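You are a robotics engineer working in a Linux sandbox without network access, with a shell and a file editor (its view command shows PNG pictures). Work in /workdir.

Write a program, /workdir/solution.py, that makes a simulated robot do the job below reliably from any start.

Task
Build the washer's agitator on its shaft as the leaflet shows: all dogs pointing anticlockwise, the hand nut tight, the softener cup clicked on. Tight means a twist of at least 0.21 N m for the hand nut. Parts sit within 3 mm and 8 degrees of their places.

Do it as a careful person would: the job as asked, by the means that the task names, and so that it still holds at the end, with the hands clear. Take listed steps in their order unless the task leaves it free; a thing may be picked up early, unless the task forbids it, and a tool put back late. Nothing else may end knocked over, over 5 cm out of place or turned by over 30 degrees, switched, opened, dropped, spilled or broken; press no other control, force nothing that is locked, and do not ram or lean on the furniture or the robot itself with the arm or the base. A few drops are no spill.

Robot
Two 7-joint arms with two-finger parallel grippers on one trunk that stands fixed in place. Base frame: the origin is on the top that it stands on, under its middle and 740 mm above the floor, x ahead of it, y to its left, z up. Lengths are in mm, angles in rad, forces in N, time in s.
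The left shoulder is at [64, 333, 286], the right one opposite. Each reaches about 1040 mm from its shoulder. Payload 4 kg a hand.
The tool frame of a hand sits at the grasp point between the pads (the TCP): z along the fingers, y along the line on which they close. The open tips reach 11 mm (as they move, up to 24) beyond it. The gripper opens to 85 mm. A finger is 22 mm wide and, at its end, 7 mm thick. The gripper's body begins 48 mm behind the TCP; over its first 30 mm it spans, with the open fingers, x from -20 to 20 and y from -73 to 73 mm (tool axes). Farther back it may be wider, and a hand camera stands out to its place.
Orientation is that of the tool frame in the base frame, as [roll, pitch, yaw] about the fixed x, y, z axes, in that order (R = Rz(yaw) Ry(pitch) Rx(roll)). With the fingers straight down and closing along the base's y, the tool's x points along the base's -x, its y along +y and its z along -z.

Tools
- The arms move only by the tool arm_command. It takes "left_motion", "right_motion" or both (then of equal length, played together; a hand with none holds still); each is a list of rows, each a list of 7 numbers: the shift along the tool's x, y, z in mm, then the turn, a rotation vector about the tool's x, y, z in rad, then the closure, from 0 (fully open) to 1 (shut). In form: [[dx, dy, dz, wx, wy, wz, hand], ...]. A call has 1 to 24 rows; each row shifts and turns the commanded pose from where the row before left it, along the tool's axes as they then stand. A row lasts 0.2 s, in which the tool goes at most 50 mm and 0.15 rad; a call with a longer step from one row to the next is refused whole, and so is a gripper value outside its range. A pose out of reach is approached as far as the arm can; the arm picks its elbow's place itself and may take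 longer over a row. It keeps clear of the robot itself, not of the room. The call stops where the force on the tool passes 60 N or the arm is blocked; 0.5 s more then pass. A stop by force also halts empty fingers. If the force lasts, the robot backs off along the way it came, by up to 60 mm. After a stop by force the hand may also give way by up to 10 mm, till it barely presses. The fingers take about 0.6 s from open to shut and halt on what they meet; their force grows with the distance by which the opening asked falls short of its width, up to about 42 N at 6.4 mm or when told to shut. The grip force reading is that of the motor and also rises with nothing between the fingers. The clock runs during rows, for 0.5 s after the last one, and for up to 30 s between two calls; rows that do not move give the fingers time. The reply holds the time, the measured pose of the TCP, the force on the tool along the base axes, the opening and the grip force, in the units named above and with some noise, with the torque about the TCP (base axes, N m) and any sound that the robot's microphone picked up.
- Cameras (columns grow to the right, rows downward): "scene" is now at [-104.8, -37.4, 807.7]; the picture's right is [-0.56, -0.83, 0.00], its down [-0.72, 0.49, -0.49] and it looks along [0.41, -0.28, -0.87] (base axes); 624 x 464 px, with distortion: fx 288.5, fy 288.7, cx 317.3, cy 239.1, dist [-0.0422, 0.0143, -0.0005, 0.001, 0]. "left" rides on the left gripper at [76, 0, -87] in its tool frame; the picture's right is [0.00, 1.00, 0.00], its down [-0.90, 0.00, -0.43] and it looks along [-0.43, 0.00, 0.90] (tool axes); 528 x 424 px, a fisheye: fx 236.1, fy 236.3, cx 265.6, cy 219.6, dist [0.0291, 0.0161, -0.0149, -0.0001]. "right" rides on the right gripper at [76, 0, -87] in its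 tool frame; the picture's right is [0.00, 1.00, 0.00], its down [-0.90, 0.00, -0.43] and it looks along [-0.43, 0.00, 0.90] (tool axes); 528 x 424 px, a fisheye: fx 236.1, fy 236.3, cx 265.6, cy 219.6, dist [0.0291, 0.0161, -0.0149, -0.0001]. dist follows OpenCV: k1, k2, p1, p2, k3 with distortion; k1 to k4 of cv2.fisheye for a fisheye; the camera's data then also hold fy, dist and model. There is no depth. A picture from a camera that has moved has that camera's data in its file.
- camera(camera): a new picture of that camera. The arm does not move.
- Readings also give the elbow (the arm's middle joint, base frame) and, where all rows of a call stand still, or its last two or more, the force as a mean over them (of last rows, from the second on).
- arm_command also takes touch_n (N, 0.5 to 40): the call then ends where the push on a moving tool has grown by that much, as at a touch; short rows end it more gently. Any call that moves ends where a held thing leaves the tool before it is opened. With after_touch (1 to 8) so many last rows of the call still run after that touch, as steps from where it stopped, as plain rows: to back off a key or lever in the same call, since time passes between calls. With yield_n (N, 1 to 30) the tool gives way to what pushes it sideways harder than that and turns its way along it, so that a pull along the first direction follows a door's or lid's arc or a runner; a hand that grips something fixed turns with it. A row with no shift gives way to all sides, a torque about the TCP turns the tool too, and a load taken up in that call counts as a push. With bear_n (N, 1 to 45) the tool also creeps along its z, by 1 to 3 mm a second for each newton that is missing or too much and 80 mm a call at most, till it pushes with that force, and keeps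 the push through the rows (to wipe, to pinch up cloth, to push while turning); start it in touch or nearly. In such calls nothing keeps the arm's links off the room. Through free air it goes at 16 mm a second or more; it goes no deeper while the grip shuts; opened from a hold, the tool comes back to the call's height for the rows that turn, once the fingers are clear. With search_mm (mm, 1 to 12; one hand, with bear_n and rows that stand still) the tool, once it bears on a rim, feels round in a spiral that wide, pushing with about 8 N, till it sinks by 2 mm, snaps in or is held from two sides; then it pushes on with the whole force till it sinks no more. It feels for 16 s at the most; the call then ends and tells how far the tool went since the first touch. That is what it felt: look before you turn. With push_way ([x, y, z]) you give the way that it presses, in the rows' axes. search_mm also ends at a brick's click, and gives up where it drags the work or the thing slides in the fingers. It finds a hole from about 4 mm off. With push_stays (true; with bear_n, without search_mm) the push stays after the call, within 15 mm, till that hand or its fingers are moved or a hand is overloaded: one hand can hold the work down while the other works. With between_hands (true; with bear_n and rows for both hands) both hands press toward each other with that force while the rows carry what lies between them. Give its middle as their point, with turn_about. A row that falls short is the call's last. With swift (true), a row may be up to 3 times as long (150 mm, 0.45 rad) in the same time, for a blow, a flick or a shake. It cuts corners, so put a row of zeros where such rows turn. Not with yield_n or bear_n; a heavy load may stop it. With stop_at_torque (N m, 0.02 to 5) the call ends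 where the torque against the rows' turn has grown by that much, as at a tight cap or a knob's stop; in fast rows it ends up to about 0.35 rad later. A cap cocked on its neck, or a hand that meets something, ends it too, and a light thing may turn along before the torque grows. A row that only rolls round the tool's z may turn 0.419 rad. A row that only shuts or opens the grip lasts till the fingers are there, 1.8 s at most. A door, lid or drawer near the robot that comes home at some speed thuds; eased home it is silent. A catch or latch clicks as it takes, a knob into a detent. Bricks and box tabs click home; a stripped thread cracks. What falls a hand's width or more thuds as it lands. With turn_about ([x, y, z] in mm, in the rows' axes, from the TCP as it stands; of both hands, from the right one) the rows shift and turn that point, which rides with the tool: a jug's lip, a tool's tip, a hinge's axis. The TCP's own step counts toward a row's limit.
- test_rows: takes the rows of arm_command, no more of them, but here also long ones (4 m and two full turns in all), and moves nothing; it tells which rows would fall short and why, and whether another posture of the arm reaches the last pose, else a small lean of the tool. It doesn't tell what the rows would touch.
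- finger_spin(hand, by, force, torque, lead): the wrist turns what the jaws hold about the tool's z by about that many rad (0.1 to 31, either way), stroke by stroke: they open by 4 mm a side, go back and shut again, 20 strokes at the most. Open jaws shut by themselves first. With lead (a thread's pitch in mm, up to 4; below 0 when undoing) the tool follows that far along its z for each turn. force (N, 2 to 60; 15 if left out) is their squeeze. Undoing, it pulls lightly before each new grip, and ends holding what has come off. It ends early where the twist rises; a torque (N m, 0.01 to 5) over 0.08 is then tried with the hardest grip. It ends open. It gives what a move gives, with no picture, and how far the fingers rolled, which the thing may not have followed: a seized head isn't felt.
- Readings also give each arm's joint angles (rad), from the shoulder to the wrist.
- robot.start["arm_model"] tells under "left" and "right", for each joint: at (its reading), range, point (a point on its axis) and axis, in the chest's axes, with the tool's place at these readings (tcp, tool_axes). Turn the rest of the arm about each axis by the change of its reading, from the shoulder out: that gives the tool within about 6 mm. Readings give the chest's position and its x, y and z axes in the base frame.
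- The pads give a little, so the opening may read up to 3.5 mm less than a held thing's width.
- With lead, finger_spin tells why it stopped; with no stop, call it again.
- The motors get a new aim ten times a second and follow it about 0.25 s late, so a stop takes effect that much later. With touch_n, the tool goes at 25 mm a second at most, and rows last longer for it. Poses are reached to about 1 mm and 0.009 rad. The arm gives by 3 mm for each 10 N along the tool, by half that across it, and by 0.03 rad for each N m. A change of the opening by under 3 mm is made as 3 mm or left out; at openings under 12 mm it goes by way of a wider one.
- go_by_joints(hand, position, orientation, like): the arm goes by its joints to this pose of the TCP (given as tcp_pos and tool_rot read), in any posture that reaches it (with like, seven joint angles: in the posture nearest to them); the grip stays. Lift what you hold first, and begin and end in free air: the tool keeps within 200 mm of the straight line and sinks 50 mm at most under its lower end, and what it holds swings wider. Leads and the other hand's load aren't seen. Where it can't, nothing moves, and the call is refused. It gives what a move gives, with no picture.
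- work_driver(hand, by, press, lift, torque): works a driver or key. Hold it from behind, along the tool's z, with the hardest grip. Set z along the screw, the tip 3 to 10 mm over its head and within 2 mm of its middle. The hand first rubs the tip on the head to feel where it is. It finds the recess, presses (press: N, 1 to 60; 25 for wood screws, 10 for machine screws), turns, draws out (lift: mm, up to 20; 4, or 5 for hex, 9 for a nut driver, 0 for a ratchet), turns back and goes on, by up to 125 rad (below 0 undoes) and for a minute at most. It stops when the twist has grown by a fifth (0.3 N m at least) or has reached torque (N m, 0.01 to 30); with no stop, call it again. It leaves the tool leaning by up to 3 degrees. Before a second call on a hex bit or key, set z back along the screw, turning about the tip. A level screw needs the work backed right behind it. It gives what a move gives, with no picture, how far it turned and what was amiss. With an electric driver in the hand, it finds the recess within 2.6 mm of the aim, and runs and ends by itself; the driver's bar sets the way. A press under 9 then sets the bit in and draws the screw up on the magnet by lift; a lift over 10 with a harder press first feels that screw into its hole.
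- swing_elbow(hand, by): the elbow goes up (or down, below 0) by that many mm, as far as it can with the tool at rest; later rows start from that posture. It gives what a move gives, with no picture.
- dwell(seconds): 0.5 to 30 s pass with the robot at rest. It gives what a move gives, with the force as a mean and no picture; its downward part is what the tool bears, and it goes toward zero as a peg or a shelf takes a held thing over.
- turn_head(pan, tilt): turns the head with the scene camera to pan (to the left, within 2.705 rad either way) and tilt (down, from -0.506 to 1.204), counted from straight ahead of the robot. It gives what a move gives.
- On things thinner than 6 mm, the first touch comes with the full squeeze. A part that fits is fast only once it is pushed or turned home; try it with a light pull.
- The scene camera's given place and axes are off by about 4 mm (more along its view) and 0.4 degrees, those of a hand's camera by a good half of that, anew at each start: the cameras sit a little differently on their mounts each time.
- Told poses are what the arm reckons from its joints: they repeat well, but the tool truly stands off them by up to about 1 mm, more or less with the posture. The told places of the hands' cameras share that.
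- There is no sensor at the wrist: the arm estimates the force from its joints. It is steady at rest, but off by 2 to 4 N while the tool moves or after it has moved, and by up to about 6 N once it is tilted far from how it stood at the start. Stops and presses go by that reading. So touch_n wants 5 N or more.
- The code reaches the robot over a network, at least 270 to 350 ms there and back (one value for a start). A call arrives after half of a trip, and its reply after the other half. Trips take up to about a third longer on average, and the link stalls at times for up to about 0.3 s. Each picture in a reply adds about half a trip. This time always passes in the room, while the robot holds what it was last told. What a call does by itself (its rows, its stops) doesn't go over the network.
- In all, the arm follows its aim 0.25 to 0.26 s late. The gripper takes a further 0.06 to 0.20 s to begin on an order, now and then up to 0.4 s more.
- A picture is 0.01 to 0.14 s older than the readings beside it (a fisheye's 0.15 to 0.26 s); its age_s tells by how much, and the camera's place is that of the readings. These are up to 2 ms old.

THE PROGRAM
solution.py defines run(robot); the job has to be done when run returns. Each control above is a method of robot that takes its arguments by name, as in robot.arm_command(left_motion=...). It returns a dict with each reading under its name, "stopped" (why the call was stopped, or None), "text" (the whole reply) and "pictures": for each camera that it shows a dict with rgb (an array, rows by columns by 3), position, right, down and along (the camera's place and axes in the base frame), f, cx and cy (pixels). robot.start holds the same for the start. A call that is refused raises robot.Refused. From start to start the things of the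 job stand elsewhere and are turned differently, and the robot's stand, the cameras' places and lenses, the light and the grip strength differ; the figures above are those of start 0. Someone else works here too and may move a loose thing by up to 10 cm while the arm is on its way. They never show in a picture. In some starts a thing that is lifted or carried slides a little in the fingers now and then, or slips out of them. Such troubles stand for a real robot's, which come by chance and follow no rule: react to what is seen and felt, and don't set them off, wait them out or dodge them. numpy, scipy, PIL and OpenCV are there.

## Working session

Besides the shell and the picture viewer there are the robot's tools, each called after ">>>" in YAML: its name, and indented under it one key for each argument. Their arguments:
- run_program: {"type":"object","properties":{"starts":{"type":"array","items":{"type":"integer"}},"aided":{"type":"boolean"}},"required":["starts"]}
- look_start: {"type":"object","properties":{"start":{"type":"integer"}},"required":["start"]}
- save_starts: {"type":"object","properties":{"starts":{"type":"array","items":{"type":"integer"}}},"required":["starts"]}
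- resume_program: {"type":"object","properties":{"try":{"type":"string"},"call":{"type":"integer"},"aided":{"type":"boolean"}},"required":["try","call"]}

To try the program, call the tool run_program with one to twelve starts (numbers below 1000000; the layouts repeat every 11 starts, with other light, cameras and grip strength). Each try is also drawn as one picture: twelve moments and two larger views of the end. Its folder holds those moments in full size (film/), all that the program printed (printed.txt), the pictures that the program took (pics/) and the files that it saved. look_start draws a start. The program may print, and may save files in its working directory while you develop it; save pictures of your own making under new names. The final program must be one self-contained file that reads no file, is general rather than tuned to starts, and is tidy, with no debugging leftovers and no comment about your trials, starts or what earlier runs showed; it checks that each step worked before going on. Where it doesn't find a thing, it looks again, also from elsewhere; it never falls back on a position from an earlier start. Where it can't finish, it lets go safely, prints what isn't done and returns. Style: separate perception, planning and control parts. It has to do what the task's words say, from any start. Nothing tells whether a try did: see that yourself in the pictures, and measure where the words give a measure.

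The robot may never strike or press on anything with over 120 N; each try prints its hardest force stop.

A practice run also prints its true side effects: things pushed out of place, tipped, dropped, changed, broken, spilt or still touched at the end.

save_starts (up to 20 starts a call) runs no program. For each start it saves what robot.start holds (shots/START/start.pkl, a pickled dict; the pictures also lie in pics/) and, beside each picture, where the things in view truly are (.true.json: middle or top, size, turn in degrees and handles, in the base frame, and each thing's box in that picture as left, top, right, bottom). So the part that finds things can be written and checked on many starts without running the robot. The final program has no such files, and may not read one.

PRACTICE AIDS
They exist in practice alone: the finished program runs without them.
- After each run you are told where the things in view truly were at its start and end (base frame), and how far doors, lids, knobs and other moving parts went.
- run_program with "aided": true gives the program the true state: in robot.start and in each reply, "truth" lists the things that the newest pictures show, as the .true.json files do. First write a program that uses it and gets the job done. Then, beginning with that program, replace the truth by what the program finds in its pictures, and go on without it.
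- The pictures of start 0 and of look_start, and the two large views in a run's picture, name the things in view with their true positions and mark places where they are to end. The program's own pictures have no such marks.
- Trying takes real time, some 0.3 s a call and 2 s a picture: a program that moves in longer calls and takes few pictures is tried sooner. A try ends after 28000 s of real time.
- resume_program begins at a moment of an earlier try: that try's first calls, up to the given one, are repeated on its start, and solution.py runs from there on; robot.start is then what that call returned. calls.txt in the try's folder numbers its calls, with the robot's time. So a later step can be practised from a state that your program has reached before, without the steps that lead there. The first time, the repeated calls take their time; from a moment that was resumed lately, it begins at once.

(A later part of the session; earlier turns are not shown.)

```bash
cd /workdir; cat src/6_job.py
```

```text
# ======================================================================================================
# The job
# ======================================================================================================

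TRIES = 6
NUT_TORQUE = 0.45
PARKING = {"left": tool_down((300, 600, 400), 45 * DEG), "right": tool_down((330, -580, 420), -45 * DEG)}
LOOKOUTS = [tool_down(position, heading * DEG) for position, heading in (
    ((250, -200, 400), 15), ((200, 80, 400), 20), ((210, -540, 400), -20))]
MORE_LOOKOUTS = [tool_down(position, heading * DEG) for position, heading in (
    ((330, -400, 380), -10), ((340, -60, 380), 45), ((230, 130, 380), 90), ((130, -60, 400), 110),
    ((120, -560, 420), -70))]
SHAFT_STANDS = (-75, 76), (0, 0), (75, 76)
# Shifts and turns with which a part that has stuck is tried again.
JIGGLES = [(0, 0, 0)] + [(*radius * direction(k * 2.4)[:2], (-1) ** k * radius * 2.5 * DEG)
                         for k, radius in enumerate(0.5 * np.sqrt(np.arange(1, 19)))]


class Impossible(Exception):
    """The job cannot be finished."""


@dataclass(eq=False)
class Load:
    """A part in a hand, with its pose in the tool frame."""
    arm: Arm
    part: Part
    grip: np.ndarray
    pinch: Pinch

    @property
    def pose(self):
        return self.arm.pose @ self.grip

    @property
    def held(self):
        return self.arm.width > 0.5 * self.pinch.width

    def tool_for(self, pose):
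        return pose @ inverse(self.grip)

    def check_held(self):
        if not self.held:
            raise Setback(f"the {self.part.name} is not in the hand")


class Job:
    def __init__(self, robot):
        self.robot = robot
        self.arms = {side: Arm(robot, side) for side in (BUILDER, HELPER)}
        self.builder = self.arms[BUILDER]
        self.linkages = {side: arm.linkage for side, arm in self.arms.items()}
        self.bench = Bench()
        self.load = None
        self.failed_grasps, self.used_places = [], []
        self.begun = False      # whether the part that is due may be on the shaft already
        self.upset = set()      # the kinds of part that may have fallen over
        self.lost_at = []       # where such a part left the fingers

    # ---- finding things

    def survey(self):
        """Finds the shaft and the parts, and measures how the builder's camera sits."""
        self.arms[HELPER].travel(PARKING[HELPER])
        arm, views, plate = self.builder, [], None
        arm.set_opening(85)
        for lookout in LOOKOUTS + MORE_LOOKOUTS:
            if plate is None or len(views) < len(LOOKOUTS):
                arm.travel(lookout)
                views.append(arm.look())
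                found = find_plate(views[-1]) if plate is None else None
                plate = found[0] if found and found[1] > 0.6 else plate
        if plate is None:
            raise Impossible("the shaft's plate was not found")
        if min(apart(plate, upright(*foot, 0)) for foot in ARM_FOOT.values()) < BASE.radius + 40:
            raise Impossible("an arm's foot stands where the vaned base has to go")
        self.bench.shaft = plate
        close_views = list(self.shaft_views(260, (-75, 76), (-75, 0), (0, 0), (75, 0), (75, 76)))
        self.leave_shaft()
        error, self.bench.shaft, support = calibrate(views + close_views, plate)
        arm.mount = arm.mount @ error
        note("calibration", error[:3, 3].round(2), self.bench.shaft[:2, 3].round(2), round(yaw_of(self.bench.shaft) / DEG, 2), round(support, 2))
        if support < 0.5:
            raise Impossible("the shaft could not be measured")
        for view in views:
            view.lens = Lens(view.lens.picture, view.tool @ arm.mount)
            self.bench.update(view)
        for lookout in MORE_LOOKOUTS:
            if self.bench.missing:
                self.look_from(lookout)
        note("map", [(t.part.name, t.middle[:2].round().tolist(), round(t.merit, 2)) for t in self.bench.loose])

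    def shaft_views(self, height, *stands):
        """Pictures of the shaft from above, each with a twist of the wrist in degrees and a step back from it."""
        arm, shaft = self.builder, self.bench.shaft[:3, 3]
        for twist, back in stands:
            heading = arm.linkage.bearing(shaft) + twist * DEG
            self.go_over_shaft(tool_down(shaft + UP * height - back * direction(heading), heading))
            yield arm.look()

    def go_over_shaft(self, tool):
        """Brings the builder's empty hand to a pose above the agitator."""
        arm = self.builder
        self.make_way_for(arm)
        arm.rise_to(tool[2, 3])
        if apart(arm.aim, tool) > 130 or np.linalg.norm(turn_between(arm.aim, tool)) > 1.7:
            self.leave_shaft()
            arm.travel(staging_pose(raised(tool, max(TRAVEL_HEIGHTS[0] - tool[2, 3], 0)), arm.linkage))
        arm.go(raised(tool, max(arm.aim[2, 3] - tool[2, 3], 0)))
        arm.go(tool)

    def leave_shaft(self):
        arm = self.builder
        if apart(arm.aim, self.bench.shaft) < 130:
            arm.rise_to(TRAVEL_HEIGHTS[0])
            arm.go(staging_pose(arm.aim, arm.linkage))

    def look_from(self, lookout):
        self.make_way_for(self.builder)
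        self.leave_shaft()
        self.builder.travel(lookout)
        view = self.builder.look()
        self.bench.update(view)
        note("searched", [(t.part.name, t.middle[:2].round().tolist(), round(t.merit, 2)) for t in self.bench.loose])
        return view

    def search(self, part):
        """The known parts of a kind; while there is none, looks from one place after another."""
        for lookout in LOOKOUTS + MORE_LOOKOUTS:
            if not self.bench.known(part):
                self.look_from(lookout)
        return self.bench.known(part)

    def likely_places(self, part):
        """Where a part may lie: where it was lost, where it seems to stand, then wherever its colour shows."""
        while self.lost_at:
            yield self.lost_at.pop()
        yield from [thing.middle for thing in self.bench.known(part)]
        for lookout in LOOKOUTS + MORE_LOOKOUTS:
            view = self.look_from(lookout)
            yield from [thing.middle for thing in self.bench.known(part)] + self.bench.colour_spots(view, part)

    def track_down(self, part):
        """Examines one likely place after another; gives the part, whichever way up, and the views of it."""
        examined = []
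        for place in self.likely_places(part):
            if all(np.hypot(*(place - other)[:2]) > 20 for other in examined):
                examined.append(place)
                views = list(self.views_round(place))
                thing = self.bench.examine(views, part, place)
                note("examined", part.name, place.round().tolist(), len(views), thing and (thing.middle.round(1), thing.pose[2, :3].round(2), round(thing.merit, 2), [round(f[0]) for f in FITS[:1]]))
                if thing and self.grasp_for(thing):
                    return thing, views
        failure = Setback if self.failed_grasps else Impossible
        self.failed_grasps.clear()
        raise failure(f"the {part.name} was not found where it can be taken")

    def views_round(self, place):
        """Close pictures of a place from several sides."""
        arm = self.builder
        self.make_way_for(arm)
        for tool in plan_stands(place, [Obstacle(block) for block in self.bench.blocks()], arm.linkage):
            overhead = arm.linkage.overhead(tool)
            if apart(tool, self.bench.shaft) < 130:
                self.go_over_shaft(overhead)
            else:
                self.leave_shaft()
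                arm.travel(overhead)
            arm.set_opening(85)
            arm.go(tool)
            yield arm.look()
            arm.go(overhead)

    # ---- taking parts

    def seats(self, part):
        return seat_choices(part, self.bench.shaft, self.bench.free_pins() if part is DOG else ())

    def seat_for(self, part, grip):
        return plan_seat(grip, self.seats(part), self.builder.linkage)

    def grasp_for(self, thing):
        obstacles = [Obstacle(block) for block in self.bench.blocks(but=thing)]
        grasps = plan_grasps(thing, obstacles, self.linkages, lambda grip: self.seat_for(thing.part, grip) is not None)
        return next((grasp for grasp in grasps if not any(grasp.like(failed) for failed in self.failed_grasps)), None)

    def choose_grasp(self, part, things):
        grasps = list(filter(None, map(self.grasp_for, things)))
        if not grasps:
            raise Setback(f"the {part.name} was not found where it can be taken")
        return min(grasps, key=lambda grasp: grasp.cost + 100 * max(0.8 - grasp.thing.merit, 0))

    def last_look(self, grasp, views):
        """The thing as seen from over its grasp, or None if it is not there; views are earlier ones of it."""
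        arm, thing = self.arms[grasp.side], grasp.thing
        if thing.standing:
            arm.set_opening(grasp.opening)
            arm.go(raised(grasp.tool, LOOK_HEIGHT))
            thing.seen_from = 1000
            self.bench.update(arm.look())
            near = [other for other in self.bench.known(thing.part) if other.seen_from < 400]
        else:
            self.hover(grasp)
            near = [self.bench.examine(views + [arm.look()], thing.part, thing.middle)]
            note("close-up", near[0] and (near[0].middle.round(1), near[0].pose[2, :3].round(2), round(near[0].merit, 2)), [(round(e), f.pose[2, :3].round(1).tolist()) for e, f in FITS[:1] + [f for f in FITS if f[1].pose[2, 0] * FITS[0][1].pose[2, 0] < -0.5][:1]])
        return next((other for other in near if other and np.linalg.norm(other.middle - thing.middle) < 14), None)

    def approach(self, part):
        """Brings a hand over a part; gives the grasp as planned from there."""
        for _ in range(TRIES):
            if part in self.upset:
                thing, views = self.track_down(part)
                planned = self.grasp_for(thing)
            else:
                planned, views = self.choose_grasp(part, self.search(part)), []
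            arm = self.arms[planned.side]
            note("approach", part.name, planned.side, planned.tool[:3, 3].round(1), round(yaw_of(planned.tool) / DEG), round(lean_of(planned.tool) / DEG), planned.pinch.width, round(planned.cost, 1), planned.for_mounting)
            self.leave_shaft()
            self.make_way_for(arm)
            self.failed_grasps.append(planned)
            overhead = arm.linkage.overhead(planned.tool)
            arm.travel(overhead)
            thing = self.last_look(planned, views)
            self.failed_grasps.remove(planned)
            grasp = thing and self.grasp_for(thing)
            if grasp and grasp.side == planned.side:
                if np.linalg.norm(turn_between(planned.tool, grasp.tool)) > 0.3:
                    arm.rise_to(overhead[2, 3])
                    arm.travel(arm.linkage.overhead(grasp.tool))
                return grasp
            note("not there", [(t.part.name, t.middle[:2].round().tolist(), round(t.merit, 2)) for t in self.bench.loose])
            if not thing:
                self.bench.forget(planned.thing)
            arm.rise_to(overhead[2, 3])
        raise Setback(f"the {part.name} was not where it had been seen")

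    def make_way_for(self, arm):
        for other in self.arms.values():
            if other is not arm and apart(other.aim, PARKING[other.side]) > 10:
                other.rise_to(TRAVEL_HEIGHTS[1])
                other.travel(PARKING[other.side])

    def hover(self, grasp):
        """Comes down till the open fingers are just short of a part; gives that pose."""
        arm = self.arms[grasp.side]
        corners = apply(inverse(grasp.tool) @ grasp.thing.pose, grasp.thing.part.corners)
        above = grasp.tool @ pose_of((0, 0, max(corners[:, 2].min() - finger_reach(grasp.pinch.width), -25) - 12))
        arm.set_opening(grasp.opening)
        arm.go(raised(above, arm.aim[2, 3] - above[2, 3]))
        arm.go(raised(above, min(arm.aim[2, 3] - above[2, 3], LOOK_HEIGHT)))
        arm.move(above, 12, touch_n=TOUCH)
        arm.settle(above, within=0.6)
        return above

    def close_on(self, grasp):
        """Comes down round a part and shuts the fingers on it."""
        arm, tool, name = self.arms[grasp.side], grasp.tool, grasp.thing.part.name
        above = self.hover(grasp)
        if not arm.move(arm.aim @ inverse(above) @ tool, 4, touch_n=TOUCH) and arm.pose[2, 3] > tool[2, 3] + (2 if grasp.for_mounting else 4):
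            raise Setback(f"the fingers met something on the way to the {name}")
        arm.set_opening(0)
        if abs(arm.width - grasp.pinch.width) > 4:
            raise Setback(f"the fingers did not close on the {name}")
        self.load = Load(arm, grasp.thing.part, inverse(arm.pose) @ grasp.thing.pose, grasp.pinch)

    def pick(self, grasp):
        """Takes a part up; tells whether it is held so that it can be mounted."""
        thing = grasp.thing
        self.failed_grasps.append(grasp)
        self.close_on(grasp)
        load, arm = self.load, self.load.arm
        if grasp.for_mounting:
            view = arm.look()
            held = fit_on_table(view, thing, 8)
            if not held:
                self.load = None
                raise Setback(f"the {thing.part.name} is not seen between the fingers")
            load.grip = inverse(view.tool) @ held.pose
            note("grip", thing.part.name, load.grip[:3, 3].round(2), round(yaw_of(load.grip) / DEG, 1), round(held.merit, 2), "moved", (held.pose - thing.pose)[:2, 3].round(2))
        self.bench.forget(thing)
        self.failed_grasps.remove(grasp)
        arm.go(raised(arm.aim, 20), 10)
        load.check_held()
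        return grasp.for_mounting and self.seat_for(thing.part, load.grip) is not None

    def fetch(self, part):
        """Gets the part into the builder's hand, by way of a better place if need be."""
        for _ in range(TRIES):
            if self.pick(self.approach(part)):
                return
            self.set_down()
        raise Setback(f"the {part.name} could not be taken the right way")

    def carry(self, tool):
        """Brings the hand with its load over a pose."""
        load, arm = self.load, self.load.arm
        points = np.vstack([hand_points(arm.width), apply(load.grip, load.part.filling)])
        obstacles = [Obstacle(block) for block in self.bench.blocks()]
        path = plan_carry(arm.aim, tool, points, obstacles, Obstacle(self.bench.table), arm.linkage)
        note("carry", [round(p[2, 3]) for p in path])
        if not arm.follow(path, 22):
            raise Setback(f"the arm was stopped while it carried the {load.part.name}")
        load.check_held()

    def recheck_grip(self):
        """Looks at the load and allows for a slide in the fingers; tells whether there was one."""
        load = self.load
        grip = fit_in_hand(load.arm.look(), load.part, load.grip)
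        note("recheck", None if grip is None else ((grip - load.grip)[:3, 3].round(1), (turn_between(load.grip, grip) / DEG).round(1)))
        if grip is not None:
            load.grip = grip
        return grip is not None

    def set_down(self):
        """Puts the load on a free piece of the table, as near upright as the hand can lean there."""
        load, arm = self.load, self.load.arm
        obstacles = [Obstacle(block) for block in self.bench.blocks()]
        places = free_places(load.part.radius, obstacles, Obstacle(self.bench.table), self.builder.linkage, self.used_places)
        tools = (plan_set_down(load.part, load.grip, lean, places, obstacles, arm.linkage)
                 for lean in (righting_lean(load.grip, load.pinch, lean_of(arm.aim))[0], lean_of(arm.aim)))
        tool = next((tool for tool in tools if tool is not None), None)
        if tool is None:
            raise Impossible("there is no free place on the table")
        note("set down", tool[:3, 3].round(), [round(x / DEG) for x in righting_lean(load.grip, load.pinch, lean_of(arm.aim))])
        self.used_places.append(Thing(load.part, tool @ load.grip).middle)
        level = tool_down((*tool[:2, 3], TRAVEL_HEIGHTS[1]), yaw_of(tool))
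        steep = abs(lean_of(tool)) > SLIGHT_LEAN
        self.carry(level if steep else tool)
        if steep:
            arm.go(level, 22)
            arm.travel(raised(tool, level[2, 3] - tool[2, 3]))
        arm.go(raised(tool, 20), 20)
        arm.lower(22, 3)
        load.check_held()
        self.bench.loose.append(Thing(load.part, laid_flat(Thing(load.part, tool @ load.grip)), seen_from=1000))
        self.let_go(min(load.pinch.width + 14, 85))
        arm.rise_to(tool[2, 3] + 60, 15)
        arm.rise_to(level[2, 3])
        arm.travel(level)

    def let_go(self, opening):
        self.load.arm.set_opening(opening)
        self.load = None

    # ---- mounting parts

    def slide_on(self, seat, height):
        """Lowers the load from a height along its guide, shifting it a little wherever it sticks."""
        load, arm, part = self.load, self.builder, self.load.part
        for count, (dx, dy, turn) in enumerate(JIGGLES):
            above = shifted(seat, (dx, dy, height - part.seat)) @ upright(0, 0, 0, turn * (part.symmetry == 4))
            arm.go(load.tool_for(above), 15)
            arm.settle(load.tool_for(above), load.grip[:3, 3])
            load.check_held()
            lowest = max(part.seat - 2, SHAFT_TOP - 45 - (arm.pose - load.pose)[2, 3])
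            free = arm.lower(height - lowest, 4, 12)
            home = (THREAD_START if part is NUT else part.seat) + HEIGHT_TOLERANCE
            note("lowered", part.name, (load.pose - seat)[:3, 3].round(1), round(load.pose[2, 3], 1), free)
            if not free and load.pose[2, 3] > home and count % 6 == 0:
                self.recheck_grip()
            height = load.pose[2, 3]
            if free or height < home or (count > 1 and height < part.guided):
                return
            height += 3
            arm.rise_to(arm.aim[2, 3] + 3)
        raise Setback(f"the {part.name} would not go on")

    def tighten(self, seat):
        """Screws the nut down from where it rests on the thread."""
        arm, height = self.builder, self.load.pose[2, 3]
        self.load = None

        def hold():
            return tool_down((*seat[:2, 3], height + NUT.tips[0] + finger_reach(NUT.width)), yaw_of(arm.aim))

        if arm.pose[2, 3] > hold()[2, 3] + 2:
            arm.set_opening(NUT.opening)
            arm.go(hold())
            arm.set_opening(0)
        arm.press(5, 0.6)
        for _ in range(TRIES):
            angle, tight = arm.spin(20, NUT_TORQUE)
            note("spin", angle, tight)
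            height = max(height - angle / TURN * THREAD_PITCH, NUT.seat)
            arm.go(hold())
            if tight:
                return
        raise Setback("the hand nut did not come tight")

    def click_on(self):
        """Presses the cup home and tries it with a light pull."""
        arm = self.builder
        for force in (22, 35):
            arm.press(force, 1.6)
            if not arm.move(raised(arm.aim, 6), 1, touch_n=TOUCH):
                return
            arm.lower(8)
        raise Setback("the softener cup did not click on")

    def put_on(self, seat, height):
        """Slides the load to its seat, fastens it if it has a fastening, and lets go."""
        part, arm = self.load.part, self.builder
        self.slide_on(seat, height)
        if part is NUT:
            self.tighten(seat)
        else:
            if part is CUP:
                self.click_on()
            self.let_go(part.width + (5 if part is DOG else 10))
        arm.rise_to(max(arm.aim[2, 3] + 45, SHAFT_TOP + 45), 20)

    def take_again(self, thing, seat):
        """Takes hold of a part that is on its guide but not as it should be."""
        grasp = plan_regrasp(thing, self.builder.linkage)
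        note("take again", thing.part.name, (thing.pose - seat)[:3, 3].round(1), round(wrap(yaw_of(thing.pose) - yaw_of(seat)) / DEG, 1))
        self.go_over_shaft(raised(grasp.tool, max(SHAFT_TOP + 45 - grasp.tool[2, 3], 45)))
        self.close_on(grasp)

    def find_on_shaft(self, part, seats):
        """Looks for a part on or over one of the seats, first from where the hand is; gives it and the seat."""
        seats = seats if part is DOG else seats[:1]
        views = self.shaft_views(max(SHAFT_TOP, part.seat + part.height) + 45, *SHAFT_STANDS)
        if len(seats) == 1 and apart(self.builder.aim, self.bench.shaft) < 50:
            views = itertools.chain([self.builder.look()], views)
        for view in views:
            thing = fit_on_shaft(view, part, seats, self.bench.mounted)
            if thing:
                seat = nearest_seat(thing, seats)
                note("confirm", part.name, (thing.pose - seat)[:3, 3].round(1), round(wrap(yaw_of(thing.pose) - yaw_of(seat)) / DEG, 1), round(thing.merit, 2))
                if thing.pose[2, 3] < part.guided:
                    thing.pose[:2, 3] = seat[:2, 3]
                return thing, seat
            note("not on shaft", part.name)
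        return None, None

    def dogs_in_place(self):
        """Looks at the mounted dogs again; the first that has swung or gone is due once more."""
        seats = seat_choices(DOG, self.bench.shaft, self.bench.pins())
        unsure = [thing for thing in self.bench.mounted if thing.part is DOG]
        for view in self.shaft_views(SHAFT_TOP + 45, *SHAFT_STANDS):
            fits = {}
            for dog in unsure:
                others = [thing for thing in self.bench.mounted if thing is not dog]
                fits[dog] = fit_on_shaft(view, DOG, [nearest_seat(dog, seats)], others)
                fit, seat = fits[dog], nearest_seat(dog, seats); note("dog check", fit and ((fit.pose - seat)[:3, 3].round(1), round(wrap(yaw_of(fit.pose) - yaw_of(seat)) / DEG, 1), round(fit.merit, 2)), round(yaw_of(seat) / DEG))
            unsure = [dog for dog, fit in fits.items() if not (fit and is_seated(fit, nearest_seat(dog, seats)))]
            if all(fits.values()):
                break
        if unsure:
            self.bench.mounted.remove(unsure[0])
            self.begun = True
        return not unsure

    def add(self, part):
        """One try at mounting the part that is due, from wherever it is."""
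        thing, seat = self.find_on_shaft(part, self.seats(part)) if self.begun else (None, None)
        if thing is None:
            self.begun = False
            if part is RETAINER and not self.dogs_in_place():
                return
            self.fetch(part)
            seat = self.seat_for(part, self.load.grip)
            self.begun = True
            self.carry(self.load.tool_for(seat))
            self.recheck_grip()
            self.put_on(seat, part.entry + 4)
        elif part in (NUT, CUP) or not is_seated(thing, seat):
            self.take_again(thing, seat)
            self.put_on(seat, thing.pose[2, 3])
        thing, seat = self.find_on_shaft(part, [seat])
        if not (thing and is_seated(thing, seat)):
            raise Setback(f"the {part.name} is not seen in its seat")
        self.bench.mounted.append(Thing(part, seat))
        self.begun, self.lost_at = False, []

    # ---- the whole

    def put_back(self):
        """Puts the load on the table, unless it is fast on the shaft."""
        load = self.load
        lift = SHAFT_TOP + CARRY_MARGIN - load.pose[2, 3]
        if lift > 0 and apart(load.pose, self.bench.shaft) < 40 and not load.arm.lower(-lift, 4, 12):
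            self.let_go(load.part.width + 8)
        else:
            self.set_down()
            self.begun = False

    def recover(self):
        """Gets the hands empty and up after a setback, and looks at what lies under them."""
        if self.load and self.load.held:
            self.put_back()
        if self.load:
            self.begun = apart(self.load.pose, self.bench.shaft) < 60
            self.lost_at = [self.load.pose[:3, 3] * (1, 1, 0)]
            self.load = None
        for arm in self.arms.values():
            if arm.closure == 1:
                arm.set_opening(arm.width + 10)
            if arm.aim[2, 3] < TRAVEL_HEIGHTS[1]:
                arm.rise_to(TRAVEL_HEIGHTS[1] + 20, 20)
                self.bench.update(arm.look())

    def build(self):
        self.survey()
        tries, shaken = collections.Counter(), False
        while self.bench.due:
            part = self.bench.due[0]
            tries[part] += 1
            if tries[part] > TRIES + 3 * LEAFLET_ORDER.count(part):
                raise Impossible(f"the {part.name} could not be mounted")
            try:
                if shaken:
                    self.recover()
                shaken = False
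                self.add(part)
            except Setback as setback:
                print(f"Trying again: {setback}.")
                note("SETBACK", setback)
                self.upset.add(part)
                shaken = True
        self.leave_shaft()


def run(robot):
    job = Job(robot)
    try:
        job.build()
        print("The agitator is built.")
    except (Impossible, Setback) as reason:
        print(f"Stopped: {reason}. Not mounted: {', '.join(part.name for part in job.bench.due)}.")
    job.builder.travel(PARKING[BUILDER])
```

```bash
cd /workdir; cat src/4_planning.py src/5_control.py
```

```text
# ======================================================================================================
# Planning
# ======================================================================================================

BUILDER, HELPER = "right", "left"       # the one arm mounts every part; the other fetches what it can't reach
TRAVEL_HEIGHTS = (320.0, 260.0, 200.0)  # of an empty hand on its way; the highest that is in reach
CARRY_HEIGHT, CARRY_MARGIN = 35.0, 15.0  # a load's least distance from the table and from things on it
SWING_RADIUS = 245.0                    # the least distance from the arm's foot at which the hand swings round it
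LOOK_HEIGHT = 100.0                     # of the hand over its grasp when it takes the last look
STEEPEST_LEANS = -67 * DEG, 30 * DEG    # beyond them the hand's collar or its camera meets the table
SLIGHT_LEAN = 36 * DEG                  # beyond it the hand leans sideways only, and gets there by the joints
LOWEST_UPPER_ARM = 1.27                 # from upright; any lower, it would meet the agitator
LEAST_CLEARANCE, GOOD_CLEARANCE = 1.2, 8.0
HEIGHT_TOLERANCE, DOG_TOLERANCE = 3.5, 3.5 * DEG


class Linkage:
    """An arm's joints. Its plain posture has the elbow up, in the upright plane through shoulder and wrist."""

    def __init__(self, start, side):
        model = start["arm_model"][side]
        chest = pose_from_axes(start["chest position"], start["chest axes"])
        self.zero, self.limits = np.array(model["at"]), np.array(model["range"])
        self.points, self.axes = apply(chest, model["point"]), np.array(model["axis"]) @ chest[:3, :3].T
        self.tool = chest @ pose_from_axes(model["tcp"], model["tool_axes"])
        self.foot = self.points[0] * (1, 1, 0)

    def bearing(self, position):
        return math.atan2(position[1] - self.foot[1], position[0] - self.foot[0])

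    def forward(self, angles):
        """The tool's pose and how it changes with each joint."""
        chain, points, axes = np.eye(4), [], []
        for point, axis, turn in zip(self.points, self.axes, angles - self.zero):
            points.append(apply(chain, point))
            axes.append(chain[:3, :3] @ axis)
            chain = chain @ pose_of(point, axis * turn) @ pose_of(-point)
        tool = chain @ self.tool
        return tool, np.hstack([np.cross(axes, tool[:3, 3] - points) / 300, axes]).T

    def posture(self, pose):
        """The joint angles of the plain posture for a tool pose, or None if it is out of reach."""
        sense, bearing = np.sign(self.axes[0, 2]), self.bearing(apply(pose, (0, 0, -WRIST)))
        angles = np.array([sense * bearing, 0.3, 0, 1.6, 0, 1.25, sense * wrap(yaw_of(pose) - bearing)])
        for _ in range(25):
            tool, slopes = self.forward(angles)
            miss = np.r_[(pose[:3, 3] - tool[:3, 3]) / 300, tool[:3, :3] @ turn_between(tool, pose)]
            if np.linalg.norm(miss) < 1e-3:
                inside = (angles > self.limits[:, 0] + 0.06) & (angles < self.limits[:, 1] - 0.06)
                return angles if inside.all() and angles[1] < LOWEST_UPPER_ARM and angles[3] > 0.3 else None
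            slopes[:, 2] = 0
            step = slopes.T @ np.linalg.solve(slopes @ slopes.T + 1e-4 * np.eye(6), miss)
            angles = angles + step * min(1.0, 0.4 / np.abs(step).max())
        return None

    def overhead(self, pose):
        """The pose over the given one to which an empty hand travels, or None."""
        poses = (raised(pose, height - pose[2, 3]) for height in TRAVEL_HEIGHTS)
        return next((pose for pose in poses if self.posture(pose) is not None), None)


@functools.lru_cache(maxsize=None)
def hand_points(width):
    """Points on the outside of the fingers, the palm, the camera and the wrist, in the tool frame."""
    blocks = hand_blocks(width) + [Prism(rectangle(40, 100, -24, 24), -125, -68).corners,
                                   cylinder(52, -130, -80, 12).corners, cylinder(50, -WRIST - 50, -130, 8).corners]
    points = [corners[:, None] + share * (corners - corners[:, None]) for corners in blocks for share in (0.25, 0.5)]
    return np.unique(np.vstack([each.reshape(-1, 3) for each in points]).round(1), axis=0)


class Obstacle:
    """The upright convex column in which a block stands."""

    def __init__(self, corners):
        self.outline = cv2.convexHull(corners[:, :2].astype(np.float32))[:, 0].astype(float)
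        self.walls = side_normals(self.outline)[:, :2]
        self.offsets = (self.walls * self.outline).sum(1)
        self.top = corners[:, 2].max()

    def level_gaps(self, points):
        return (points[:, :2] @ self.walls.T - self.offsets).max(1)

    def gaps(self, points):
        return np.maximum(self.level_gaps(points), points[:, 2] - self.top)


def clearance(points, obstacles):
    return min(float(obstacle.gaps(points).min()) for obstacle in obstacles)


@dataclass(eq=False)
class Grasp:
    thing: Thing
    side: str
    tool: np.ndarray
    pinch: Pinch
    opening: float
    cost: float
    for_mounting: bool      # or else only to set the part down in a better place

    def like(self, other):
        return (self.side == other.side and np.linalg.norm(self.tool[:3, 3] - other.tool[:3, 3]) < 5
                and np.linalg.norm(turn_between(self.tool, other.tool)) < 0.3)


def mounting_holds(thing):
    """(tool pose, pinch, cost) for the ways to hold an upright part so that it can go on the shaft."""
    part = thing.part
    headings = yaw_of(thing.pose) + np.array([90, 270]) * DEG if part is DOG else np.arange(0, 360, 15) * DEG
    for heading, (rank, tips), across in itertools.product(headings, enumerate(part.tips), {part.rim, -part.rim}):
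        tool = tool_down(thing.pose[:3, 3] + UP * tips, heading) @ pose_of((0, across, -finger_reach(part.width)))
        yield tool, part.pinches[0], 4 * rank


def righting_lean(grip, pinch, lean):
    """From a lean, the one that brings a held part nearest to its new underside, and the tilt that is then left."""
    if pinch.underside is None:
        return lean, 0.0
    under = grip[:3, :3] @ pinch.underside
    lean = wrap(math.atan2(under[0], under[2]) + 110 * DEG) - 110 * DEG
    limited = float(np.clip(lean, *STEEPEST_LEANS))
    return limited, abs(lean - limited)


def pinch_headings(thing, pinch):
    """The headings in which the pads close level on a pinch."""
    if pinch.line is None and abs(thing.pose[2, 2]) > math.cos(12 * DEG):
        return np.arange(0, 360, 30) * DEG
    line = np.cross(thing.pose[:3, 2], UP) if pinch.line is None else thing.pose[:3, :3] @ pinch.line
    return math.atan2(line[1], line[0]) + np.array([90, 270] if abs(line[2]) < math.sin(pinch.slant) else []) * DEG


def moving_holds(thing):
    """(tool pose, pinch, cost) for the ways to hold a part, however it lies, so as to set it down upright.

    On a low part the finger tips brush the table.
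    """
    part, floor = thing.part, thing.bottom - 1.5
    for pinch in part.pinches:
        point, reach = apply(thing.pose, pinch.point), finger_reach(pinch.width)
        hand = hand_points(pinch.width + 4)
        fingers = hand[hand[:, 2] > -20]
        for heading, lean, slide, across, deepest in itertools.product(
                pinch_headings(thing, pinch), np.array([0, 10, 20, 30, -20, -35]) * DEG, (0, 4, 8, -4, -8),
                {part.rim, -part.rim}, (9, 5)):
            tool = tool_down(point, heading, lean) @ pose_of((slide, across, deepest - reach))
            depth = deepest - max(floor - apply(tool, fingers)[:, 2].min(), 0) / math.cos(lean)
            tool = tool @ pose_of((0, 0, depth - deepest))
            grip = inverse(tool) @ thing.pose
            behind, inner = apply(inverse(grip), (0, 0, -3000)), apply(inverse(grip), fingers)
            if depth < 3.5 or (not part.rim and any(each.crossed(behind, inner)[1].any() for each in part.shape.solids)):
                continue
            last_lean, tilt = righting_lean(grip, pinch, lean)
            last = tool_down((0, 0, 0), 0, last_lean)
            put = Thing(part, last @ grip)
            fall = put.bottom - min(put.bottom, apply(last, hand)[:, 2].min())
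            yield tool, pinch, pinch.cost + 30 * max(tilt - 0.25, 0) + 10 * abs(lean) + 0.3 * abs(slide) + 1.5 * fall - depth


def plan_grasps(thing, obstacles, linkages, mountable):
    """The grasps of a part that are clear and in reach, the best first."""
    obstacles = [obstacle for obstacle in obstacles if obstacle.level_gaps(thing.middle[None])[0] < 300]
    for holds in (mounting_holds, moving_holds) if thing.standing else (moving_holds,):
        grasps, sides = [], (BUILDER,) if holds is mounting_holds else (BUILDER, HELPER)
        for tool, pinch, cost in holds(thing):
            direct = holds is mounting_holds and mountable(inverse(tool) @ thing.pose)
            openings = min(pinch.width + thing.part.opening - thing.part.width, 85), pinch.width + 7
            for slack, opening in enumerate(openings):
                gap = clearance(apply(tool, hand_points(opening)), obstacles)
                for side in sides if gap > LEAST_CLEARANCE else ():
                    twist = abs(wrap(yaw_of(tool) - linkages[side].bearing(tool[:3, 3])))
                    extra = 2 * slack + twist + 1.5 * max(GOOD_CLEARANCE - gap, 0) + 8 * (side == HELPER)
                    grasps.append(Grasp(thing, side, tool, pinch, opening, cost + extra + 50 * (not direct), direct))
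        for grasp in sorted(grasps, key=lambda grasp: grasp.cost):
            linkage = linkages[grasp.side]
            if linkage.posture(grasp.tool) is not None and linkage.overhead(grasp.tool) is not None:
                yield grasp


def plan_stands(place, obstacles, linkage):
    """Three poses of the open hand from which the camera sees a place closely and from different sides."""
    stands = []
    for height, back in ((120, -30), (120, 70), (120, -80), (200, -30), (200, 100), (280, 0), (280, 150)):
        for twist in np.array([0, 70, -70, 35, -35, 105, -105, 140, -140]) * DEG:
            heading = linkage.bearing(place) + twist
            tool = tool_down((*place[:2], height) - back * direction(heading), heading)
            eye = apply(tool, CAMERA_PLACE)
            sight = eye + np.linspace(0, 0.8, 9)[:, None] * (place - eye)
            if (all(np.hypot(*(eye - apply(other, CAMERA_PLACE))[:2]) > 80 for other in stands) and len(stands) < 3
                    and clearance(apply(tool, hand_points(85)), obstacles) > 20 and clearance(sight, obstacles) > 0
                    and linkage.posture(tool) is not None and linkage.overhead(tool) is not None):
                stands.append(tool)
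    return stands


def seat_choices(part, shaft, pins):
    """The poses that the part may have in the agitator, about the shaft's or a free pin's pose."""
    if part is DOG:
        return [raised(pin, part.seat) for pin in pins]
    count = part.symmetry or 72
    return [shaft @ upright(0, 0, part.seat, k * TURN / count) for k in range(count)]


def plan_seat(grip, seats, linkage):
    """The seat that a part held with the grip reaches with the wrist least twisted, or None."""
    def twist(seat):
        return abs(wrap(yaw_of(seat @ inverse(grip)) - linkage.bearing(seat[:3, 3])))

    seat = min(seats, key=twist)
    return seat if twist(seat) < 135 * DEG else None


def nearest_seat(thing, seats):
    """The seat that a part on the shaft is to go to, turned like the part as far as its symmetry allows."""
    seat = min(seats, key=lambda seat: apart(seat, thing.pose))
    turn = wrap(yaw_of(thing.pose) - yaw_of(seat))
    return seat @ upright(0, 0, 0, turn - (wrap(turn, TURN / thing.part.symmetry) if thing.part.symmetry else 0))


def is_seated(thing, seat):
    swung = thing.part is DOG and abs(wrap(yaw_of(thing.pose) - yaw_of(seat))) > DOG_TOLERANCE
    return not swung and thing.pose[2, 3] - seat[2, 3] < HEIGHT_TOLERANCE


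def plan_regrasp(thing, linkage):
    """The grasp in which to take hold of a part on the shaft."""
    bearing = linkage.bearing(thing.pose[:3, 3])
    tool, pinch, _ = min(mounting_holds(thing), key=lambda hold: hold[2] + abs(wrap(yaw_of(hold[0]) - bearing)))
    return Grasp(thing, BUILDER, tool, pinch, pinch.width + (5 if thing.part is DOG else 10), 0, True)


def staging_pose(tool, linkage):
    """Where to begin the way in to a pose over the shaft: straight out from the shoulder."""
    offset = (tool[:3, 3] - linkage.foot) * (1, 1, 0)
    return shifted(tool, offset * max(SWING_RADIUS / np.linalg.norm(offset) - 1, 0))


def swing(start, goal, linkage, bulge):
    """Tool poses on an arc round the arm's foot; the way to a goal near the foot ends straight inward."""
    end = staging_pose(goal, linkage)
    bearings = [linkage.bearing(pose[:3, 3]) for pose in (start, end)]
    radii = [apart(pose, pose_of(linkage.foot)) for pose in (start, end)]
    twists = [wrap(yaw_of(pose) - bearing) for pose, bearing in zip((start, end), bearings)]
    sweep = bearings[1] - bearings[0]
    turn = sweep + twists[1] - twists[0]
    tipping = turn_between(upright(0, 0, 0, turn) @ start, end)
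    length = math.hypot(sweep * max(radii), radii[1] - radii[0]) + abs(bulge)
    count = math.ceil(max(length / 20, abs(turn) / 0.13, np.linalg.norm(tipping) / 0.1, 1))
    poses = []
    for share in np.linspace(0, 1, count + 1):
        radius = np.interp(share, (0, 1), radii) + bulge * math.sin(math.pi * share)
        pose = upright(0, 0, 0, share * turn) @ start @ pose_of(rotvec=share * tipping)
        pose[:3, 3] = linkage.foot + max(radius, min(*radii, SWING_RADIUS)) * direction(bearings[0] + share * sweep)
        poses.append(pose)
    return poses + steps_between(raised(end, -end[2, 3]), raised(goal, -goal[2, 3]), 20)


def plan_carry(start, goal, points, obstacles, proven_table, linkage):
    """A way from over start to over goal for the points of hand and load: low, and over the table.

    What is too tall to pass over can only be avoided.
    """
    low = [obstacle for obstacle in obstacles if obstacle.top < TRAVEL_HEIGHTS[0]]
    tall = [obstacle for obstacle in obstacles if obstacle not in low]
    ways = []
    for bulge in (0, -120, -60, 60, 120):
        poses, heights = swing(start, goal, linkage, bulge), []
        for pose in poses:
            placed = apply(pose, points)
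            floors = [(obstacle.level_gaps(placed) < CARRY_MARGIN) * (obstacle.top + CARRY_MARGIN) for obstacle in low]
            heights.append((np.maximum(np.max(floors, 0), CARRY_HEIGHT) - placed[:, 2]).max())
        heights = [max(heights[max(i - 1, 0):i + 2]) for i in range(len(poses))]
        poses = [raised(pose, height) for pose, height in zip(poses, heights)]
        places = np.array([pose[:3, 3] for pose in poses])
        hazard = places[:, 2] + 3 * np.maximum(proven_table.level_gaps(places) + 30, 0)
        hazard += [200 * max(10 - clearance(apply(pose, points), tall), 0) for pose in poses]
        ways.append((hazard[1:] @ np.linalg.norm(np.diff(places, axis=0), axis=1), poses))
    ways = [poses for _, poses in sorted(ways, key=lambda way: way[0])]
    return next((poses for poses in ways if all(linkage.posture(pose) is not None for pose in poses[::4])), ways[0])


def free_places(radius, obstacles, proven_table, linkage, used):
    """Places to set a part down at, clear of everything and in the arm's reach; the best and unused first."""
    places = table_grid(0, 20.0).reshape(-1, 3).astype(float)
    gaps = np.min([obstacle.gaps(places) for obstacle in obstacles], 0) - radius
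    inside = -proven_table.level_gaps(places) - 0.5 * radius
    reach = np.linalg.norm(places - linkage.foot, axis=1)
    good = (inside > 0) & (gaps > 12) & (reach > 280) & (reach < 640) & (places[:, 0] > 150)
    worth = np.minimum(gaps, 70) + np.minimum(inside, 70) - 0.02 * reach
    worth -= sum(60 * (np.hypot(*(places - place).T[:2]) < 60) for place in used)
    return places[good][np.argsort(-worth[good])]


def plan_set_down(part, grip, lean, places, obstacles, linkage):
    """The tool pose in which a hand that leans so puts a held part on one of the places, or None."""
    level = tool_down((0, 0, 0), 0, lean)
    put = Thing(part, level @ grip)
    level = shifted(level, (*-put.middle[:2], -put.bottom))
    twists = (1.3, -1.3, 1.7, -1.7, 0.9, -0.9, 2, -2) if abs(lean) > SLIGHT_LEAN else (1, 0)
    for place, twist in itertools.product(places, twists):
        tool = upright(*place, linkage.bearing(place) + twist) @ level
        wrist = tool @ pose_of((0, 0, -WRIST))
        if (wrist[0, 3] > 130 and apart(wrist, pose_of(linkage.foot)) > 270
                and clearance(apply(tool, hand_points(51)), obstacles) > 12
                and all(linkage.posture(raised(tool, height)) is not None for height in (0, TRAVEL_HEIGHTS[1]))):
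            return tool
    return None


# ======================================================================================================
# Control
# ======================================================================================================

TOUCH = 8.0
OPENINGS = (0, 8.9, 12.9, 17, 34.4, 51.1, 68.5, 85), (1, 0.9, 0.85, 0.8, 0.6, 0.4, 0.2, 0)


class Setback(Exception):
    """A step did not work; it may be tried again."""


class Arm:
    """One arm with its gripper and camera."""

    def __init__(self, robot, side):
        self.robot, self.side, self.reading = robot, side, robot.start
        self.linkage = Linkage(robot.start, side)
        self.aim = self.pose
        self.closure = float(np.interp(self.width, *OPENINGS))
        picture = robot.start["pictures"][side]
        camera = pose_from_axes(picture["position"], [picture[axis] for axis in ("right", "down", "along")])
        self.mount, self.gains = inverse(self.pose) @ camera, None

    @property
    def pose(self):
        return pose_of(self.reading[f"{self.side}_tcp_pos"],
                       Rotation.from_euler("xyz", self.reading[f"{self.side}_tool_rot"]).as_rotvec())

    @property
    def width(self):
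        return self.reading[f"{self.side}_grip_width"]

    @property
    def force(self):
        return np.array(self.reading[f"{self.side}_contact_force"])

    def send(self, rows, **options):
        rows = [[*map(float, row), self.closure] for row in rows]
        self.reading = self.robot.arm_command(**{f"{self.side}_motion": rows}, **options)
        trace(self, options)
        return not self.reading["stopped"]

    def follow(self, path, step, **options):
        """Goes through the poses in straight lines; tells whether it got to the last without a stop."""
        poses = [self.aim]
        for target in path:
            poses += steps_between(poses[-1], target, step)
        rows = [[*(inverse(a) @ b)[:3, 3], *turn_between(a, b)] for a, b in zip(poses, poses[1:])]
        if all(self.send(rows[i:i + 24], **options) for i in range(0, len(rows), 24)):
            self.aim = path[-1]
            return np.linalg.norm(self.pose[:3, 3] - self.aim[:3, 3]) < 8
        self.aim = self.pose
        if "left the tool" in self.reading["stopped"]:
            raise Setback("the part slipped out of the fingers")
        if "row's line" in self.reading["text"]:
            line = [pose for a, b in zip(poses, poses[1:]) for pose in steps_between(a, b, 0.2)]
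            self.aim = min(line, key=lambda pose: np.linalg.norm(pose[:3, 3] - self.pose[:3, 3]))
        return False

    def move(self, target, step=45.0, **options):
        return self.follow([target], step, **options)

    def go(self, target, step=45.0):
        if not self.move(target, step):
            raise Setback("the arm did not get where it was sent")

    def lower(self, depth, step=4.0, touch=TOUCH):
        """Goes straight down till it touches; tells whether the way was free."""
        return self.move(raised(self.aim, -depth), step, touch_n=touch)

    def rise_to(self, height, step=45.0):
        return self.move(raised(self.aim, max(height - self.aim[2, 3], 0)), step)

    def settle(self, target, point=(0, 0, 0), within=0.35):
        """In free air: brings a point that rides with the tool to where the target pose would have it."""
        for _ in range(6):
            miss = apply(target, point) - apply(self.pose, point)
            if np.hypot(*miss[:2]) < within and abs(miss[2]) < 2 * within:
                return
            if np.linalg.norm(miss) > 6 or np.linalg.norm(self.force) > 14:
                raise Setback("something is in the hand's way")
            self.go(shifted(self.aim, 0.8 * miss))

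    def travel(self, target):
        """Goes by the joints to the target, in the plain posture."""
        posture = self.linkage.posture(target)
        if posture is None:
            raise Setback("a pose is out of reach")
        try:
            self.reading = self.robot.go_by_joints(
                hand=self.side, position=target[:3, 3].tolist(), like=posture.tolist(),
                orientation=Rotation.from_matrix(target[:3, :3]).as_euler("xyz").tolist())
        except self.robot.Refused as refusal:
            raise Setback(f"a pose was refused: {refusal}") from refusal
        trace(self, "joints")
        self.aim = self.pose if self.reading["stopped"] else target
        if self.reading["stopped"]:
            raise Setback("the arm was stopped on its way")

    def set_opening(self, width):
        self.closure = float(np.interp(width, *OPENINGS))
        self.send([np.zeros(6)] * 2)

    def press(self, force, seconds, **options):
        """Pushes along the fingers with a steady force."""
        self.send([np.zeros(6)] * round(seconds / 0.2), bear_n=force, **options)
        self.aim = shifted(self.aim, self.pose[:3, 3] - self.aim[:3, 3])

    def spin(self, angle, torque):
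        """Screws down what is between the fingers; gives how far they rolled and whether the torque was reached."""
        self.reading = self.robot.finger_spin(hand=self.side, by=angle, force=20, torque=torque, lead=THREAD_PITCH)
        trace(self, "spin")
        self.aim, self.closure = self.pose, float(np.interp(self.width, *OPENINGS))
        return self.reading["fingers rolled"], "torque" in (self.reading["stopped"] or "")

    def look(self):
        self.reading = self.robot.dwell(seconds=0.5)
        picture = self.robot.camera(camera=self.side)["pictures"][self.side]
        view = View(picture, self.pose, self.mount, self.width, self.gains)
        trace_look(self, view)
        self.gains = view.gains
        return view
```

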